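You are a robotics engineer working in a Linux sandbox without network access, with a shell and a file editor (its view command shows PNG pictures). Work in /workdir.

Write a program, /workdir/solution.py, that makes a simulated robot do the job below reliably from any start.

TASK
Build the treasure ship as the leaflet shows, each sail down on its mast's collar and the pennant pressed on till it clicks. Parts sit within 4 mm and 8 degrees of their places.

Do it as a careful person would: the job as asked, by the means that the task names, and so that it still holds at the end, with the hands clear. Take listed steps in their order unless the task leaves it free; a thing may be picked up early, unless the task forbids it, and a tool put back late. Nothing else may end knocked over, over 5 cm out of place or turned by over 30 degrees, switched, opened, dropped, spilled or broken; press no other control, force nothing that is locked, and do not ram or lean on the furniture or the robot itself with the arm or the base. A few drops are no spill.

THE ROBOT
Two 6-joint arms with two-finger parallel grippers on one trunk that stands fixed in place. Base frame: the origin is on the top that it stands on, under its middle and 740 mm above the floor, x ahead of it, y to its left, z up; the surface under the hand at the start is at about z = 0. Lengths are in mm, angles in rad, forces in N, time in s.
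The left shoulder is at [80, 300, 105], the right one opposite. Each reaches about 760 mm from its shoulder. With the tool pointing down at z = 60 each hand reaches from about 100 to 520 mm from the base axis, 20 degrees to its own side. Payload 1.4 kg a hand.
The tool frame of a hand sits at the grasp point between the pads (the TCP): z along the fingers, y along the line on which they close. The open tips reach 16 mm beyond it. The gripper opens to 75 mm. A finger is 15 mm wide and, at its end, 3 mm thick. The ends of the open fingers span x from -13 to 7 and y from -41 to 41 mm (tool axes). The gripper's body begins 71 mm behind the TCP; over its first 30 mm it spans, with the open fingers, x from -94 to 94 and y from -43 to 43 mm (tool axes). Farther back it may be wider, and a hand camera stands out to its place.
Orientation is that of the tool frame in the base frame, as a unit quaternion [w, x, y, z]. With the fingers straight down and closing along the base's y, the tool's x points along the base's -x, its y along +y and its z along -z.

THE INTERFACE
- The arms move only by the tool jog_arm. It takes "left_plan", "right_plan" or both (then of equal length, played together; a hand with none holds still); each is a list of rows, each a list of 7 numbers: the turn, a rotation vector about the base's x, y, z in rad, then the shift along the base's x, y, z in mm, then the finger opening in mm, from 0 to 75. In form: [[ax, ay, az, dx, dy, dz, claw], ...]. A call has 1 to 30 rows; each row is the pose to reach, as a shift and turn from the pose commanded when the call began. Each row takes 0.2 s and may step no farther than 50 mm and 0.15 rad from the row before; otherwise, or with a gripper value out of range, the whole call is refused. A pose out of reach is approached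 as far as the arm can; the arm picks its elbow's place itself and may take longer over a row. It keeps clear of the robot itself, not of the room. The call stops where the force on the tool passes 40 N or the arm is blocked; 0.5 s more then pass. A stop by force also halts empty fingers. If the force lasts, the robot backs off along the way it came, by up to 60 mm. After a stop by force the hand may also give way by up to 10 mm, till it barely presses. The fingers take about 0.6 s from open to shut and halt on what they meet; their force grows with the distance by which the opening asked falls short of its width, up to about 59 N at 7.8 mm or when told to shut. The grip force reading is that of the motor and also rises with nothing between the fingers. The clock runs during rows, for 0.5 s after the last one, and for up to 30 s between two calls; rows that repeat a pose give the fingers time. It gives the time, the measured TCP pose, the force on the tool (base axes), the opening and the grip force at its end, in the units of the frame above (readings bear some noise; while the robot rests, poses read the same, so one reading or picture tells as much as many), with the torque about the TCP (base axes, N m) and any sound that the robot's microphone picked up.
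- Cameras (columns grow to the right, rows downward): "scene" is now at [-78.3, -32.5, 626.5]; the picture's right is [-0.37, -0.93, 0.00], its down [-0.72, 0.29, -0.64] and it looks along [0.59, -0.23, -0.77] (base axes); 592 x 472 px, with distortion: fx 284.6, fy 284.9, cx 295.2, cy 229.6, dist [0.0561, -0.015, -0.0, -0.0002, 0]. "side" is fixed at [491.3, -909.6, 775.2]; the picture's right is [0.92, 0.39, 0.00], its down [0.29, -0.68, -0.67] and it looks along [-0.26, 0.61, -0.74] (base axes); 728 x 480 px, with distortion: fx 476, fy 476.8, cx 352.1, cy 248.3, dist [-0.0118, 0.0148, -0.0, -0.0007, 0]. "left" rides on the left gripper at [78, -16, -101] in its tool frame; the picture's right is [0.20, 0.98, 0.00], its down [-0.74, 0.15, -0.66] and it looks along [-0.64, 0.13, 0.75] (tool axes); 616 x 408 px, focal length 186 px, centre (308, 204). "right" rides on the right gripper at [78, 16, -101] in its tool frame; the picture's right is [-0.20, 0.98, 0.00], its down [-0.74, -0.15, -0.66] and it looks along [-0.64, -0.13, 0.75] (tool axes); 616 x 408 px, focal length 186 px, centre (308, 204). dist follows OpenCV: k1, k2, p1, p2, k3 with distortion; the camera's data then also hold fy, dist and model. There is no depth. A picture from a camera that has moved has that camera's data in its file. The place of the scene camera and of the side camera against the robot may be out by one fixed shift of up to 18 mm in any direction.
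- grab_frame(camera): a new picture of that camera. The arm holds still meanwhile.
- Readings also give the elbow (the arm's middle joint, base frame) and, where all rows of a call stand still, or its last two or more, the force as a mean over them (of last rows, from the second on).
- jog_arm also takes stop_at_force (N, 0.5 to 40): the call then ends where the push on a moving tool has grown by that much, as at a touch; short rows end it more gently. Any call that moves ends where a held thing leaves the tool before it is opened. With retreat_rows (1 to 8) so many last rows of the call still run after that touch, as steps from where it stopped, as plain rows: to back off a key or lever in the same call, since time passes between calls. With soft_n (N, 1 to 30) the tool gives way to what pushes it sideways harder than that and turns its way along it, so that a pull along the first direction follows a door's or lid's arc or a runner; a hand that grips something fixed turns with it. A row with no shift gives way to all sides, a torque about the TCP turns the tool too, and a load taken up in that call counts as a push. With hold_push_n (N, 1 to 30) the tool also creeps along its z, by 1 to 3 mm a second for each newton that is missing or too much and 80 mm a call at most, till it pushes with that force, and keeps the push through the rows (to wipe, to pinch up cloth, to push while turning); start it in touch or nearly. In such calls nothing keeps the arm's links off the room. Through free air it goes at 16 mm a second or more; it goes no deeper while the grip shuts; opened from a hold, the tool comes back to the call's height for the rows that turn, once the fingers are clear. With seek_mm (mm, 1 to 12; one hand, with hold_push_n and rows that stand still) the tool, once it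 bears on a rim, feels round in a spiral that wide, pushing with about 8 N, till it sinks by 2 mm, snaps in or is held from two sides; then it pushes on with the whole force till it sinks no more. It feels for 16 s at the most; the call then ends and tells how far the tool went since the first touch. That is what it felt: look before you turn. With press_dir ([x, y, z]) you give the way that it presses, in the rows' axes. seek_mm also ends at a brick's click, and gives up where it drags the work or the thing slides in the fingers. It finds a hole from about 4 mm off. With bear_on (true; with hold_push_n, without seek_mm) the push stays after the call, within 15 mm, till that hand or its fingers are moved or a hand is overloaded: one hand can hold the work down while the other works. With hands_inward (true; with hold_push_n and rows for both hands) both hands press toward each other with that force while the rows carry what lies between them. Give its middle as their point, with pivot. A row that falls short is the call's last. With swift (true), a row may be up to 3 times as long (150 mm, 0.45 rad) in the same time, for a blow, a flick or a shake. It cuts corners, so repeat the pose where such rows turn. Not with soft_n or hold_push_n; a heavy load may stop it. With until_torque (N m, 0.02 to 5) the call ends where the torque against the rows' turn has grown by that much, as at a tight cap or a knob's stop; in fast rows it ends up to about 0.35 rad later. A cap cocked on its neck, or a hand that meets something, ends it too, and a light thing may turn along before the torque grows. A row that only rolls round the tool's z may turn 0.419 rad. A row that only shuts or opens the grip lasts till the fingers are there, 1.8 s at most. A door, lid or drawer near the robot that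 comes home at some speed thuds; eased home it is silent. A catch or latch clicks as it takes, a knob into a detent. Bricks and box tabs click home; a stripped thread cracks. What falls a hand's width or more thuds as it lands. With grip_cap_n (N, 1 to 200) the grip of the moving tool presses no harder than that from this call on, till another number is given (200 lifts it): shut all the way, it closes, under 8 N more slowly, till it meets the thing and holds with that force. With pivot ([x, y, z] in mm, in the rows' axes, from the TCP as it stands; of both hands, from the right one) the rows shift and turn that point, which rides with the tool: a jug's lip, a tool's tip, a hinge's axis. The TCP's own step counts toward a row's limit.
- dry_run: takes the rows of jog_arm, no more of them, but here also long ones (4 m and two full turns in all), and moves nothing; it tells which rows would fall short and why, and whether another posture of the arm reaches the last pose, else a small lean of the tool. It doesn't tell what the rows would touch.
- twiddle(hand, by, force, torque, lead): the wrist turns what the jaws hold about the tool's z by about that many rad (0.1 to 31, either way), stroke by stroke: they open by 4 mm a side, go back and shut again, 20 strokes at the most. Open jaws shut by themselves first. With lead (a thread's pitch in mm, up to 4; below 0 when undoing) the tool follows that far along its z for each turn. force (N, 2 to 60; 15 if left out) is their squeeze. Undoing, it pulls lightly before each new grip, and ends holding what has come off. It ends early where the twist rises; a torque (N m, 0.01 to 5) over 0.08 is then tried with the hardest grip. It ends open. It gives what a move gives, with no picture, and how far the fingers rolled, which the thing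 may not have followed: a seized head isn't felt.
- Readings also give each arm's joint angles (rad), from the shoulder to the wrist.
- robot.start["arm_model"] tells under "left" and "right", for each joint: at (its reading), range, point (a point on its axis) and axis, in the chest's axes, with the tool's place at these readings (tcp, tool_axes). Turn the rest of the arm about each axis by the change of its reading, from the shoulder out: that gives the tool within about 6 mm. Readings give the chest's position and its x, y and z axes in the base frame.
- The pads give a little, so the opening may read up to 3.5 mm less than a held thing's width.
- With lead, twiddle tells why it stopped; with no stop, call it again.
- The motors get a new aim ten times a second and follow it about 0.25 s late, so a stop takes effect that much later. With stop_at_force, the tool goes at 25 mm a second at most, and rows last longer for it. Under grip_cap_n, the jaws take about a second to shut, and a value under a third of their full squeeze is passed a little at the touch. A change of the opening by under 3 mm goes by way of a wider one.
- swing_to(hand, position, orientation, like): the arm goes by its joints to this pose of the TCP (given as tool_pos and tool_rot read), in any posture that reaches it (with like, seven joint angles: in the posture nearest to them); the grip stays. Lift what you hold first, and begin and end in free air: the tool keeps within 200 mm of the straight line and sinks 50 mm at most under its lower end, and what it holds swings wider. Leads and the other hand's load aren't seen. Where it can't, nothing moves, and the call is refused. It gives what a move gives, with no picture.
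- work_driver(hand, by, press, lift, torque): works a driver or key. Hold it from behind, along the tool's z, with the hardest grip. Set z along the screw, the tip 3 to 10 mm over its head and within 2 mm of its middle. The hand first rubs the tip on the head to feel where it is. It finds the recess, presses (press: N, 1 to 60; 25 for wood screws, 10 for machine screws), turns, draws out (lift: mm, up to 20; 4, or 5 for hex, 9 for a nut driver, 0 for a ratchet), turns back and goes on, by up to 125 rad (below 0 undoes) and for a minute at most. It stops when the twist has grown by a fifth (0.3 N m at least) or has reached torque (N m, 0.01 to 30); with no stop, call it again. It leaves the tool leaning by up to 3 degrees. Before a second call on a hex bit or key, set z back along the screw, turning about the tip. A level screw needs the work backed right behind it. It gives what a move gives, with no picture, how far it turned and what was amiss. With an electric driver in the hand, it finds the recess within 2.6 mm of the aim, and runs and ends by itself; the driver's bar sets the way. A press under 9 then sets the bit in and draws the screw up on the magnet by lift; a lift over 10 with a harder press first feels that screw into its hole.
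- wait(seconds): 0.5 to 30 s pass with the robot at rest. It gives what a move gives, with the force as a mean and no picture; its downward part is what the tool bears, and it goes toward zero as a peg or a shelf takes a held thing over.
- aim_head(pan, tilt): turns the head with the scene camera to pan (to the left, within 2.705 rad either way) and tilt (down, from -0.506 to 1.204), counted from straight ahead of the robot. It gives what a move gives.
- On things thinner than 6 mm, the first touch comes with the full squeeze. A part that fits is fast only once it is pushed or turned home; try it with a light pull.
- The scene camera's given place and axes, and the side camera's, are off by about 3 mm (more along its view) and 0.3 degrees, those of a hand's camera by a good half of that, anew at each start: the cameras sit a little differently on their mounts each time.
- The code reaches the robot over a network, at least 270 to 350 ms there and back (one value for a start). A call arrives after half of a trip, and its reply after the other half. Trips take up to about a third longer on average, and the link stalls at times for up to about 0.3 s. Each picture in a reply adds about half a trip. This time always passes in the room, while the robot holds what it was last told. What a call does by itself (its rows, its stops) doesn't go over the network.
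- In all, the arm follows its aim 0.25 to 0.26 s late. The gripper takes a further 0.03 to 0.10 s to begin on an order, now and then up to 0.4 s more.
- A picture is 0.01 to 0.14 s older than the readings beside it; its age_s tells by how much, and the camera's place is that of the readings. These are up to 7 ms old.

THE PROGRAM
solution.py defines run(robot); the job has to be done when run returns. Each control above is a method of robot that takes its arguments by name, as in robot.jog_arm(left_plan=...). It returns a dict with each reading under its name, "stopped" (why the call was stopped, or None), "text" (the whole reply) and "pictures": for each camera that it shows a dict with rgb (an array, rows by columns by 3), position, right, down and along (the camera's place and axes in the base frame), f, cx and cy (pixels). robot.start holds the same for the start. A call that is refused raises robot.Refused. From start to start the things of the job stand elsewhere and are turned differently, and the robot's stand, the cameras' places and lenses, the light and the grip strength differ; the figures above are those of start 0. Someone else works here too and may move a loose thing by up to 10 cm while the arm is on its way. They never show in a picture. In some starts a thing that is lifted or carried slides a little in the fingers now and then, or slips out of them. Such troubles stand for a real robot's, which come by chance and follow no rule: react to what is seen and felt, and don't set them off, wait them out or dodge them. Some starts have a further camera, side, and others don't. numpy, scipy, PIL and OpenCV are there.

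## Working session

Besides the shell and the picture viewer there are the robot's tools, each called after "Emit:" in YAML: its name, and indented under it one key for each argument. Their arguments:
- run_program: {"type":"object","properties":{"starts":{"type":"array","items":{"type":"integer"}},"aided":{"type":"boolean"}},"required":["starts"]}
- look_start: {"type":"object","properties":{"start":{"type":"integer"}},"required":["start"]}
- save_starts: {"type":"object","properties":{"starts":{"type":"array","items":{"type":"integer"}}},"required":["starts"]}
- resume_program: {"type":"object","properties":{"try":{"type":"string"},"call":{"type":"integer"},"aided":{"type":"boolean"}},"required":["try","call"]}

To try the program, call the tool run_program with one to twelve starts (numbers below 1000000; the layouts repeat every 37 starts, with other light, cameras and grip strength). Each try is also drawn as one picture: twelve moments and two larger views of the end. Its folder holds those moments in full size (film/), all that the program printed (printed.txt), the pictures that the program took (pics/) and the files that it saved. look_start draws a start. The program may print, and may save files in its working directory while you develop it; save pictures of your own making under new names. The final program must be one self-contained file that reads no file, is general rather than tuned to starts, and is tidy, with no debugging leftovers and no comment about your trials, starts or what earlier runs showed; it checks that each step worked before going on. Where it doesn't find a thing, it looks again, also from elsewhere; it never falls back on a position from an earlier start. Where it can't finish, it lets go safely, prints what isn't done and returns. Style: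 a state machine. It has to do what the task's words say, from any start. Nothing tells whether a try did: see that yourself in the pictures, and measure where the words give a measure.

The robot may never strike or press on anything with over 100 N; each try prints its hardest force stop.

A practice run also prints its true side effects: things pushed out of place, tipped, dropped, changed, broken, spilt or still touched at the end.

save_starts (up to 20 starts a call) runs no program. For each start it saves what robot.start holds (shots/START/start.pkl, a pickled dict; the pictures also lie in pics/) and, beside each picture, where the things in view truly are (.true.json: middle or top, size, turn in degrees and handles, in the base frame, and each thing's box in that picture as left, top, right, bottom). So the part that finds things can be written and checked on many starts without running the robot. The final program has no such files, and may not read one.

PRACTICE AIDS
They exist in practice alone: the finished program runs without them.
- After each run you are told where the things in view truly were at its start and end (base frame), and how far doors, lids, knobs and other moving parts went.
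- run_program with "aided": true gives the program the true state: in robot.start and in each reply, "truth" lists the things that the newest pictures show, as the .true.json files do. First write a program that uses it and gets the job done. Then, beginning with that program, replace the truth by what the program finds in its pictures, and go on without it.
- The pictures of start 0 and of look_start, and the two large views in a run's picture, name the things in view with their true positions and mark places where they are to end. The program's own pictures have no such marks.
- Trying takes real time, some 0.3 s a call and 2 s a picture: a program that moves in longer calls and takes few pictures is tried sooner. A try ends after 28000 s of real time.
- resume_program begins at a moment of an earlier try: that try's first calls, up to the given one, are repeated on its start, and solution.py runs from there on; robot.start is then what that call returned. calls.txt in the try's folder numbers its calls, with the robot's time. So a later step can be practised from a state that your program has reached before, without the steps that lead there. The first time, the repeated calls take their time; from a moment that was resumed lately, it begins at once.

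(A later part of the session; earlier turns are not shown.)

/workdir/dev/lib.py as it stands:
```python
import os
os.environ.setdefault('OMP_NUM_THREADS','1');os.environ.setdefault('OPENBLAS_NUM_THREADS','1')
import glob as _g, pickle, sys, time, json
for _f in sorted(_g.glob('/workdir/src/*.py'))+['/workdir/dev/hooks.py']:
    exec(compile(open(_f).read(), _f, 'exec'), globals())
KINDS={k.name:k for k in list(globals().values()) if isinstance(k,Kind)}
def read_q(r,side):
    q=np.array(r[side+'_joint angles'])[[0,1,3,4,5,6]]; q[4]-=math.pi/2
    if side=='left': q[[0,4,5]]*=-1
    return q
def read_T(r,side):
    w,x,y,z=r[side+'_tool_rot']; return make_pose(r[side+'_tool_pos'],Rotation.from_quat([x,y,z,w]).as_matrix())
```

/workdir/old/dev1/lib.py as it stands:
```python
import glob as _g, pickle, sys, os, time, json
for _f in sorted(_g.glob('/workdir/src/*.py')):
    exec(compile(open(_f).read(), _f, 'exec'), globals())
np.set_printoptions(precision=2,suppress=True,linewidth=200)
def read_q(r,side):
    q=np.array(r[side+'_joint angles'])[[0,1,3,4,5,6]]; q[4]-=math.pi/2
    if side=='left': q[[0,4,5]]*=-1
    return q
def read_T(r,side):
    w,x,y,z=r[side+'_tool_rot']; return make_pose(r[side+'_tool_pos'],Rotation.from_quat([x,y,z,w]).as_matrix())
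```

```bash
cd /workdir; ls; wc -l src/* dev/*.py; cat solution.py
```

```text
dev
old
pics
runs
shots
solution.py
src
start0
tmp
    96 src/10_geometry.py
   118 src/20_arm.py
   157 src/40_shapes.py
   100 src/42_space.py
   173 src/45_parts.py
   204 src/50_sight.py
    93 src/52_spotting.py
   142 src/55_belief.py
    70 src/60_grasps.py
   262 src/70_rig.py
   245 src/75_survey.py
   148 src/80_plans.py
   192 src/85_handling.py
   194 src/90_job.py
    49 dev/data.py
    71 dev/ex.py
    41 dev/hooks.py
    18 dev/lay.py
    12 dev/lib.py
    15 dev/lk.py
    28 dev/models.py
    17 dev/mont.py
    54 dev/mv.py
    18 dev/plot.py
    74 dev/pm.py
    13 dev/top.py
  2604 total
import sys; sys.path.insert(0,'/workdir/dev')
from lib import *
def run(robot):
    robot=Spy(robot);rig=Rig(robot);left=survey(rig)
    pickle.dump([(t.kind.name,t.pose) for t in rig.things],open('found.pkl','wb'))
    print([t.kind.name for t in left],DEV['n'],round(time.time()-DEV['t0']),round(time.process_time()))
```

```bash
cd /workdir; cat src/10_geometry.py src/20_arm.py src/40_shapes.py src/42_space.py
```

```text
import contextlib
import copy
import functools
import itertools
import math
from collections import Counter, namedtuple

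import cv2
import numpy as np
from scipy.spatial import ConvexHull
from scipy.spatial.transform import Rotation

# --------------------------------------------------------------------------
# Geometry. Poses are 4 x 4 matrices in mm; most helpers also take stacks.
# --------------------------------------------------------------------------

DEG = math.pi / 180
X, Y, Z = np.eye(3)


def shift(*offset):
    offset = np.asarray(offset[0] if len(offset) == 1 else offset, float)
    pose = np.tile(np.eye(4), offset.shape[:-1] + (1, 1))
    pose[..., :3, 3] = offset
    return pose


def turn(axis, angle):
    """A rotation about the coordinate axis with this index."""
    angle = np.asarray(angle, float)
    pose = np.tile(np.eye(4), angle.shape + (1, 1))
    i, j = (axis + 1) % 3, (axis + 2) % 3
    pose[..., i, i] = pose[..., j, j] = np.cos(angle)
    pose[..., j, i] = np.sin(angle)
    pose[..., i, j] = -pose[..., j, i]
    return pose


def make_pose(position, rotation):
    pose = shift(position)
    pose[..., :3, :3] = rotation
    return pose


def inverse(pose):
    back = np.swapaxes(pose[..., :3, :3], -1, -2)
    return make_pose(-(back @ pose[..., :3, 3:])[..., 0], back)


def apply(pose, points):
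    points = np.asarray(points, float)
    if points.ndim == 1:
        return pose[..., :3, :3] @ points + pose[..., :3, 3]
    return points @ np.swapaxes(pose[..., :3, :3], -1, -2) + pose[..., None, :3, 3]


def rotation(vector):
    return cv2.Rodrigues(np.asarray(vector, float))[0]


def rotation_vector(matrix):
    return Rotation.from_matrix(matrix[..., :3, :3]).as_rotvec()


def nudged(pose, step):
    """The pose shifted by step[:3] and turned about its origin by step[3:], in base axes."""
    return make_pose(pose[:3, 3] + step[:3], rotation(step[3:]) @ pose[:3, :3])


def difference(pose, origin):
    """The step that takes origin to pose."""
    return np.r_[pose[:3, 3] - origin[:3, 3], rotation_vector(pose[:3, :3] @ origin[:3, :3].T)]


def norm(vector):
    return np.linalg.norm(vector, axis=-1)


def unit(vector):
    return vector / np.maximum(norm(vector), 1e-9)[..., None]


def wrap(angle):
    return (angle + math.pi) % (2 * math.pi) - math.pi


def heading(pose):
    return np.arctan2(pose[..., 1, 0], pose[..., 0, 0])


def lean(pose):
    return np.arccos(np.clip(pose[..., 2, 2], -1, 1))


def cross_matrix(vector):
    return np.cross(np.eye(3), np.asarray(vector)[..., None, :])
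# --------------------------------------------------------------------------
# The arm: kinematics and shape. Joint angles are counted as on the right arm.
# --------------------------------------------------------------------------

SIDES = {"left": 1, "right": -1}
JOINT_LOW = np.array([-2.58, -1.535, 0.30, -1.535, -1.535, -2.059])
JOINT_HIGH = np.array([2.58, 2.059, 3.05, 1.535, 1.535, 2.059])
JOINT_AXES = ((2, 1), (1, 1), (1, 1), (1, 1), (2, -1), (0, 1))
SHOULDER, UPPER_ARM, FOREARM, WRIST = (20, 0, 105), 264.0, (245, 0, 60), 74.0
TOOL = shift(166.1, 0, -44.0) @ turn(1, math.pi / 2)
LINKS = (shift(*SHOULDER), shift(0, 0, UPPER_ARM) @ turn(1, -math.pi / 2), shift(*FOREARM),
         shift(WRIST, 0, 0), np.eye(4), TOOL)
WIDE_OPEN = 75.0


def arm_base(side):
    return np.array([60.0, 300.0 * SIDES[side], 0.0])


def link_frames(side, joints):
    """The frame behind each joint, and last the tool's."""
    joints = np.asarray(joints, float)
    pose, frames = shift(arm_base(side)), []
    for i, (axis, sign) in enumerate(JOINT_AXES):
        frames.append(pose @ turn(axis, sign * joints[..., i]))
        pose = frames[-1] @ LINKS[i]
    return frames + [pose]


def forward(side, joints):
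    return link_frames(side, joints)[-1]


def jacobian(side, joints):
    frames = link_frames(side, joints)
    axes = np.array([sign * frame[:3, axis] for frame, (axis, sign) in zip(frames, JOINT_AXES)])
    levers = frames[-1][:3, 3] - np.array([frame[:3, 3] for frame in frames[:6]])
    return np.vstack([np.cross(axes, levers).T, axes.T])


def solve_joints(side, pose):
    """The joint angles for tool poses, and the least room to a joint limit (below 0: out of reach)."""
    wrist = pose @ inverse(TOOL)
    offset = wrist[..., :3, 3] - arm_base(side)
    swing = np.arctan2(offset[..., 1], offset[..., 0])
    axes = turn(2, -swing) @ wrist
    pitch = np.arctan2(-axes[..., 2, 0], axes[..., 0, 0])
    pitch = wrap(pitch - math.pi / 2) + math.pi / 2
    sway = -np.arcsin(np.clip(axes[..., 1, 0], -1, 1))
    rest = turn(2, sway) @ turn(1, -pitch) @ axes
    roll = np.arctan2(rest[..., 2, 1], rest[..., 1, 1])
    out = norm(offset[..., :2]) - SHOULDER[0] - WRIST * np.cos(pitch)
    up = offset[..., 2] - SHOULDER[2] + WRIST * np.sin(pitch)
    fore, crook = math.hypot(FOREARM[0], FOREARM[2]), math.atan2(FOREARM[2], FOREARM[0])
    cosine = (out ** 2 + up ** 2 - UPPER_ARM ** 2 - fore ** 2) / (2 * UPPER_ARM * fore)
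    bend = np.arccos(np.clip(cosine, -1, 1))
    lift = np.arctan2(out, up) - np.arctan2(fore * np.sin(bend), UPPER_ARM + fore * np.cos(bend))
    elbow = bend + crook
    joints = np.stack([swing, lift, elbow, pitch + math.pi / 2 - lift - elbow, sway, roll], -1)
    return joints, np.minimum(joints - JOINT_LOW, JOINT_HIGH - joints).min(-1)


def tool_pose(position, azimuth, pitch):
    """The tool pointing down, raised by pitch toward the azimuth."""
    return shift(position) @ turn(2, azimuth) @ turn(1, math.pi - np.asarray(pitch))


def camera_mount(side):
    s = SIDES[side]
    along = unit(np.array([-0.6433, 0.1328 * s, 0.7540]))
    right = unit(np.cross(along, Z))
    return make_pose([77.65, -16.0 * s, -101.15], np.array([right, np.cross(along, right), along]).T)


# A finger's sections, from its root to its tip: z, the x of its slanted edge, the y of its inner and outer face.
FINGER = np.array([(-53, -66.3, 3.5, 24.2), (-11.5, -28.6, 0.8, 7.4), (15, -6, 0.1, 2.7)])
FINGER_EDGE = 6.2


def finger_section(z):
    return np.interp(z, FINGER[:, 0], FINGER[:, 1]), np.interp(z, FINGER[:, 0], FINGER[:, 3])


def finger_balls():
    """One finger as balls (x, z, radius) that touch the plane of its pad."""
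    for z in (14.4, 9.5, 3, -5, -15, -27, -41, -55):
        edge, thickness = finger_section(z)
        for x in np.linspace(edge + thickness / 2, FINGER_EDGE - thickness / 2, 3 if z > 5 else 4):
            yield x, z, thickness / 2


FINGER_BALLS = np.array(list(finger_balls()) + [(-80, -57, 12)])
PALM_BALLS = np.array([(x, y, -76, 17) for x in (-80, -56, -31, -6) for y in (-30, 0, 30)]
                      + [(-44, 0, z, 32) for z in (-110, -140, -170)] + [(-82, 0, -98, 16)])


def hand_balls(side, opening):
    """Balls (x, y, z, radius) in the tool frame that cover the gripper and its camera."""
    x, z, r = FINGER_BALLS.T
    s = SIDES[side]
    fingers = [np.c_[x, sign * (opening / 2 + r), z, r] for sign in (1, -1)]
    stalk = [(x, -s * (x + 44) * 0.14, -120, 8) for x in (0, 15, 30, 45, 60)]
    camera = [(86 + 2 * k * s, -18 * s + 10 * k, -112, 18) for k in (-1, 1)]
    return np.vstack(fingers + [PALM_BALLS, stalk, camera])


LINK_BALLS = {1: np.array([(0, 0, z, r) for z, r in ((70, 36), (125, 36), (180, 42), (230, 52), (264, 55))]),
              2: np.array([(x, 0, 60, r) for x, r in ((30, 52), (85, 36), (135, 34), (185, 34), (245, 44))]),
              3: np.array([(25, 0, 45, 38), (74, 0, 62, 40)])}


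def carried(pose, balls):
    points = apply(pose, balls[:, :3])
    return np.concatenate([points, np.broadcast_to(balls[:, 3:], points.shape[:-1] + (1,))], -1)


def link_balls(frames):
    return np.concatenate([carried(frames[i], balls) for i, balls in LINK_BALLS.items()], -2)
# --------------------------------------------------------------------------
# Shapes: convex solids and painted lines, sampled along their edges.
# --------------------------------------------------------------------------

PAINTS = {"any": (90, 90, 90), "deck": (150, 126, 85), "red": (95, 30, 25), "wood": (78, 55, 35), "brown": (56, 37, 22),
          "yellow": (140, 117, 33), "green": (38, 85, 62), "blue": (21, 41, 80), "white": (130, 128, 106),
          "canvas": (96, 85, 64), "dark": (37, 27, 20), "felt": (40, 52, 76)}
PAINT = {name: i for i, name in enumerate(PAINTS)}
OUTLINE, CREASE, BORDER, DARK_INSIDE, DARK_LINE = range(5)
Solid = namedtuple("Solid", "rings paints bevel")  # A convex stack of rings; a paint for each band and for the top.
Mark = namedtuple("Mark", "points normals kind paint")


def rectangle(length, width, x=0.0, y=0.0):
    return np.array([(1, -1), (1, 1), (-1, 1), (-1, -1)]) * (length / 2, width / 2) + (x, y)


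def circle(diameter, x=0.0, y=0.0, corners=20):
    angles = np.arange(corners) * 2 * math.pi / corners
    return np.c_[np.cos(angles), np.sin(angles)] * diameter / 2 + (x, y)


def level(outline, z):
    return np.insert(np.asarray(outline, float), 2, z, axis=1)


def upright(outline, y):
    return np.insert(np.asarray(outline, float), 1, y, axis=1)


def stack(rings, paints, bevel=0.0):
    paints = [paints] * len(rings) if isinstance(paints, str) else paints
    return Solid(np.array([level(outline, z) for outline, z in rings]), paints, bevel)


def prism(outline, low, high, paint, bevel=0.0):
    return stack([(outline, low), (outline, high)], paint, bevel)


def plate(outline, front, back, paint, bevel=0.0):
    return Solid(np.array([upright(outline, front), upright(outline, back)]), [paint] * 2, bevel)


def loop(points, normals, kind, paint):
    """A closed painted line; a dark patch lies to its left as seen against the normal."""
    normals = np.broadcast_to(normals, points.shape)
    return Mark(np.vstack([points, points[:1]]), np.vstack([normals, normals[:1]]), kind, paint)


def faces_of(solid):
    """Corners, outward normal and paint of each side, band by band, then of the bottom and of the top."""
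    rings, middle = solid.rings, solid.rings.mean((0, 1))
    sides = [(np.array([low[i - 1], low[i], high[i], high[i - 1]]), paint)
             for low, high, paint in zip(rings, rings[1:], solid.paints) for i in range(len(low))]
    faces = []
    for corners, paint in sides + [(rings[0], solid.paints[0]), (rings[-1], solid.paints[-1])]:
        normal = unit(np.cross(corners, np.roll(corners, -1, 0)).sum(0))
        faces.append((corners, normal * np.sign(normal @ (corners.mean(0) - middle)), PAINT[paint]))
    return faces


def along(a, b, pitch):
    """Points spread over a segment, its direction, and the length that each point stands for."""
    length = norm(b - a)
    count = max(1, int(length / pitch + 0.437))
    return a + (b - a) * (np.arange(count)[:, None] + 0.5) / count, unit(b - a), length / count


class Shape:
    def __init__(self, solids, marks=(), pitch=1.5):
        self.solids = solids
        self.faces = [faces_of(solid) for solid in solids]
        planes = [np.array([np.r_[n, (c @ n).max()] for c, n, _ in faces]) for faces in self.faces]
        self.planes, self.starts = np.vstack(planes), np.cumsum([0] + [len(p) for p in planes[:-1]])
        self.corners = np.vstack([solid.rings.reshape(-1, 3) for solid in solids])
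        self.boxes = np.array([(solid.rings.min((0, 1)), solid.rings.max((0, 1))) for solid in solids])
        self.low, self.high = self.corners.min(0), self.corners.max(0)
        self.middle, self.radius = (self.low + self.high) / 2, norm(self.high - self.low) / 2
        rows = [row for i in range(len(solids)) for row in self.solid_edges(i, pitch)]
        for mark in marks:
            for i in range(len(mark.points) - 1):
                points, direction, length = along(mark.points[i], mark.points[i + 1], pitch)
                normal = unit(np.broadcast_to(mark.normals, mark.points.shape)[i:i + 2].sum(0))
                rows += [(p, direction, (normal, normal), (PAINT[mark.paint],) * 2, mark.kind, 0.0, length) for p in points]
        (self.points, self.directions, self.normals, self.paints, self.kinds, self.bevels,
         self.lengths) = (np.array(column) for column in zip(*rows))
        self.skin, self.skin_normals, self.skin_paints = self.surface()

    def inside(self, points):
        """For each point and solid, whether it lies within."""
        return np.maximum.reduceat(points @ self.planes[:, :3].T - self.planes[:, 3], self.starts, axis=1) < 0

    def distance(self, points):
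        """How far points are from the shape at least."""
        by_faces = np.maximum.reduceat(points @ self.planes[:, :3].T - self.planes[:, 3], self.starts, axis=1)
        beyond = np.maximum(self.boxes[:, 0] - points[:, None], points[:, None] - self.boxes[:, 1])
        return np.where(by_faces > 0, np.maximum(by_faces, norm(np.maximum(beyond, 0))), by_faces).min(1)

    def solid_edges(self, index, pitch):
        solid, faces = self.solids[index], self.faces[index]
        rings, (layers, count, _) = solid.rings, solid.rings.shape
        foreign = np.array([other.paints[-1] != solid.paints[0] for other in self.solids])
        edges = []
        for r, i in itertools.product(range(layers), range(count)):
            side = r * count + i
            edges.append((rings[r, i - 1], rings[r, i], (side - count if r else -2, side if r < layers - 1 else -1)))
            if r < layers - 1:
                edges.append((rings[r, i], rings[r + 1, i], (side, r * count + (i + 1) % count)))
        for a, b, pair in edges:
            points, direction, length = along(a, b, pitch)
            normals, paints = [faces[k][1] for k in pair], [faces[k][2] for k in pair]
            kind = BORDER if paints[0] != paints[1] else CREASE if normals[0] @ normals[1] < 0.72 else OUTLINE
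            covers = [self.inside(points + 0.3 * unit(faces[k][0].mean(0) - points) + 0.1 * faces[k][1]) for k in pair]
            for point, *cover in zip(points, *covers):
                bare = [k for k in (0, 1) if not cover[k].any()]
                if len(bare) == 2:
                    yield point, direction, normals, paints, kind, solid.bevel, length
                elif bare and (cover[1 - bare[0]] & foreign)[:index].any():
                    yield point, direction, [normals[bare[0]]] * 2, [paints[bare[0]]] * 2, BORDER, 0.0, length

    def surface(self, count=260):
        """Points spread over the outside, with their normals and paints."""
        triangles = [(c[[0, i, i + 1]], n, p) for faces in self.faces for c, n, p in faces for i in range(1, len(c) - 1)]
        corners, normals, paints = (np.array(column) for column in zip(*triangles))
        area = norm(np.cross(corners[:, 1] - corners[:, 0], corners[:, 2] - corners[:, 0]))
        chance = np.random.default_rng(0)
        pick = chance.choice(len(area), count, p=area / area.sum())
        points = (chance.dirichlet((1, 1, 1), count)[..., None] * corners[pick]).sum(1)
        bare = ~self.inside(points + 0.2 * normals[pick]).any(1)
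        return points[bare], normals[pick][bare], paints[pick][bare]

    def hides(self, points, eye, grown):
        """Whether the shape, grown by so many mm, stands between the eye and each point."""
        normals = self.planes[:, :3]
        height = points @ normals.T - self.planes[:, 3] - grown
        climb = (eye - points) @ normals.T
        crossing = -height / np.where(np.abs(climb) < 1e-9, 1e-9, climb)
        enter = np.maximum.reduceat(np.where(climb < -1e-9, crossing, 0.0), self.starts, axis=1)
        leave = np.minimum.reduceat(np.where(climb < -1e-9, 1.0, crossing), self.starts, axis=1)
        return (enter < leave).any(1)

    def edges_seen_from(self, eye):
        """Index, place, kind, paint and the way to that paint, for the edge points that an eye sees."""
        sight = unit(eye - self.points)
        facing = (self.normals * sight[:, None]).sum(-1)
        outline = (facing[:, 0] > 0) != (facing[:, 1] > 0)
        index = np.flatnonzero(outline | ((facing.min(1) > 0.12) & (self.kinds != OUTLINE)))
        index = index[~self.hides(self.points[index] + sight[index], eye, -0.15)]
        sight, outline, normals, direction = sight[index], outline[index], self.normals[index], self.directions[index]
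        rows, front = np.arange(len(index)), facing[index].argmax(1)
        ridge, across = normals.sum(1), unit(np.cross(direction, sight))
        outward = np.where(outline[:, None], ridge, normals[rows, 1 - front] - normals[rows, front])
        across *= np.where((across * outward).sum(1) < -1e-9, -1, 1)[:, None]
        core = self.points[index] - self.bevels[index, None] * ridge / (1.001 + normals.prod(1).sum(1))[:, None]
        points = core + self.bevels[index, None] * np.where(outline[:, None], across, unit(ridge))
        kinds = np.where(outline, OUTLINE, self.kinds[index])
        return index, points, kinds, self.paints[index, front], np.where((kinds == DARK_INSIDE)[:, None], across, -across)
# --------------------------------------------------------------------------
# Free space and paths through it.
# --------------------------------------------------------------------------

HEAD_BALLS = np.array([(8, 0, 0, 56)] + [(10 - 0.22 * z, 0, z, 30) for z in range(50, 560, 45)] + [(-110, 0, 610, 70)])
FOOT_BALLS = np.array([(0, 0, 15, 48), (5, 0, 60, 48), (18, 0, 105, 52)])
FIXED_BALLS = np.vstack([HEAD_BALLS] + [carried(shift(arm_base(side)), FOOT_BALLS) for side in SIDES])
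JOINT_WEIGHTS = np.array([400.0, 400, 350, 240, 170, 110])
NO_BALLS = np.zeros((0, 4))


def block(length, width, height, pose):
    """A plain obstacle."""
    return Shape([prism(rectangle(length, width), 0, height, "any")], pitch=1000), pose


def ball_gaps(balls, others):
    """For each ball, its gap to the nearest of the others."""
    a, b = balls[..., :3], others[..., :3]
    squared = (a * a).sum(-1)[..., None] + (b * b).sum(-1)[..., None, :] - 2 * a @ np.swapaxes(b, -1, -2)
    return (np.sqrt(np.maximum(squared, 0)) - others[..., None, :, 3]).min(-1) - balls[..., 3]


def shape_gaps(balls, obstacles):
    """For each ball, its gap to the table and to obstacles, each a shape and its pose; 45 mm at most."""
    centres, radii = balls[..., :3].reshape(-1, 3), balls[..., 3].ravel()
    gaps = np.minimum(centres[:, 2] - radii, 45.0)
    for shape, pose in obstacles:
        corners, near = apply(pose, shape.corners), np.arange(len(gaps))
        for axis in (2, 1, 0):
            place, reach = centres[near, axis], radii[near] + gaps[near]
            near = near[(place - reach < corners[:, axis].max()) & (place + reach > corners[:, axis].min())]
        if len(near):
            gaps[near] = np.minimum(gaps[near], shape.distance(apply(inverse(pose), centres[near])) - radii[near])
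    return gaps.reshape(balls.shape[:-1])


class Space:
    """What one arm, with its gripper and what that holds, has to keep clear of."""

    def __init__(self, side, hand, obstacles, other_arm=NO_BALLS):
        self.side, self.hand, self.obstacles = side, hand, obstacles
        self.others = np.vstack([FIXED_BALLS, other_arm])
        own_foot = norm(self.others[:, :2] - arm_base(side)[:2]) < 25
        self.beyond_foot = self.others[~own_foot]

    def gaps(self, joints):
        """The gap of each ball of the hand, then of the links."""
        frames = link_frames(self.side, joints)
        hand, links = carried(frames[-1], self.hand), link_balls(frames)
        to_robot = np.minimum(ball_gaps(hand, self.others) - 5, ball_gaps(hand, links[..., :5, :]))
        return np.concatenate([np.minimum(shape_gaps(hand, self.obstacles), to_robot),
                               np.minimum(shape_gaps(links, self.obstacles), ball_gaps(links, self.beyond_foot)) - 5], -1)

    def gap(self, joints):
        return self.gaps(joints).min(-1)

    def path(self, start, goal, margin=28.0):
        """Joint waypoints from start to goal, or None. The margin tapers toward tight ends."""
        ends = np.array([start, goal])
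        end_gaps, end_places = self.gap(ends), forward(self.side, ends)[:, :3, 3]

        def free(a, b):
            line = np.linspace(a, b, int(norm((b - a) * JOINT_WEIGHTS) / 16) + 2)
            for joints in (line[::5], line):
                away = norm(forward(self.side, joints)[:, None, :3, 3] - end_places)
                if (self.gap(joints) < np.minimum(margin, (end_gaps - 3 + 0.15 * away).min(1))).any():
                    return False
            return True

        if free(start, goal):
            return [start, goal]
        trees = ([[start]], [[goal]])
        chance = np.random.default_rng(0)
        for attempt in range(250):
            via = self.stopover(start, goal, chance, min(1.0, (attempt + 3) / 40))
            if via is None:
                continue
            joined = []
            for tree in trees:
                for branch in sorted(tree, key=lambda b: norm((b[-1] - via) * JOINT_WEIGHTS))[:2]:
                    if free(branch[-1], via):
                        tree.append(branch + [via])
                        joined.append(branch)
                        break
            if len(joined) == 2:
                rest, route = joined[0][1:] + [via] + joined[1][::-1], [start]
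                while rest:
                    far = next((i for i in range(len(rest) - 1, 0, -1) if free(route[-1], rest[i])), 0)
                    route, rest = route + [rest[far]], rest[far + 1:]
                return route
        return None

    def stopover(self, start, goal, chance, spread):
        """A free posture between two others and above them."""
        between = start + np.clip(chance.uniform(-0.4, 1.4), 0, 1) * (goal - start)
        raised = np.r_[between[0], -0.6, 1.6, 1.0, 0, between[5]]
        via = between + chance.uniform(0, spread) * (raised - between) + chance.normal(0, 0.25 * spread, 6)
        via = np.clip(via, JOINT_LOW + 0.1, JOINT_HIGH - 0.1)
        return via if self.gap(via) > 15 else None
```

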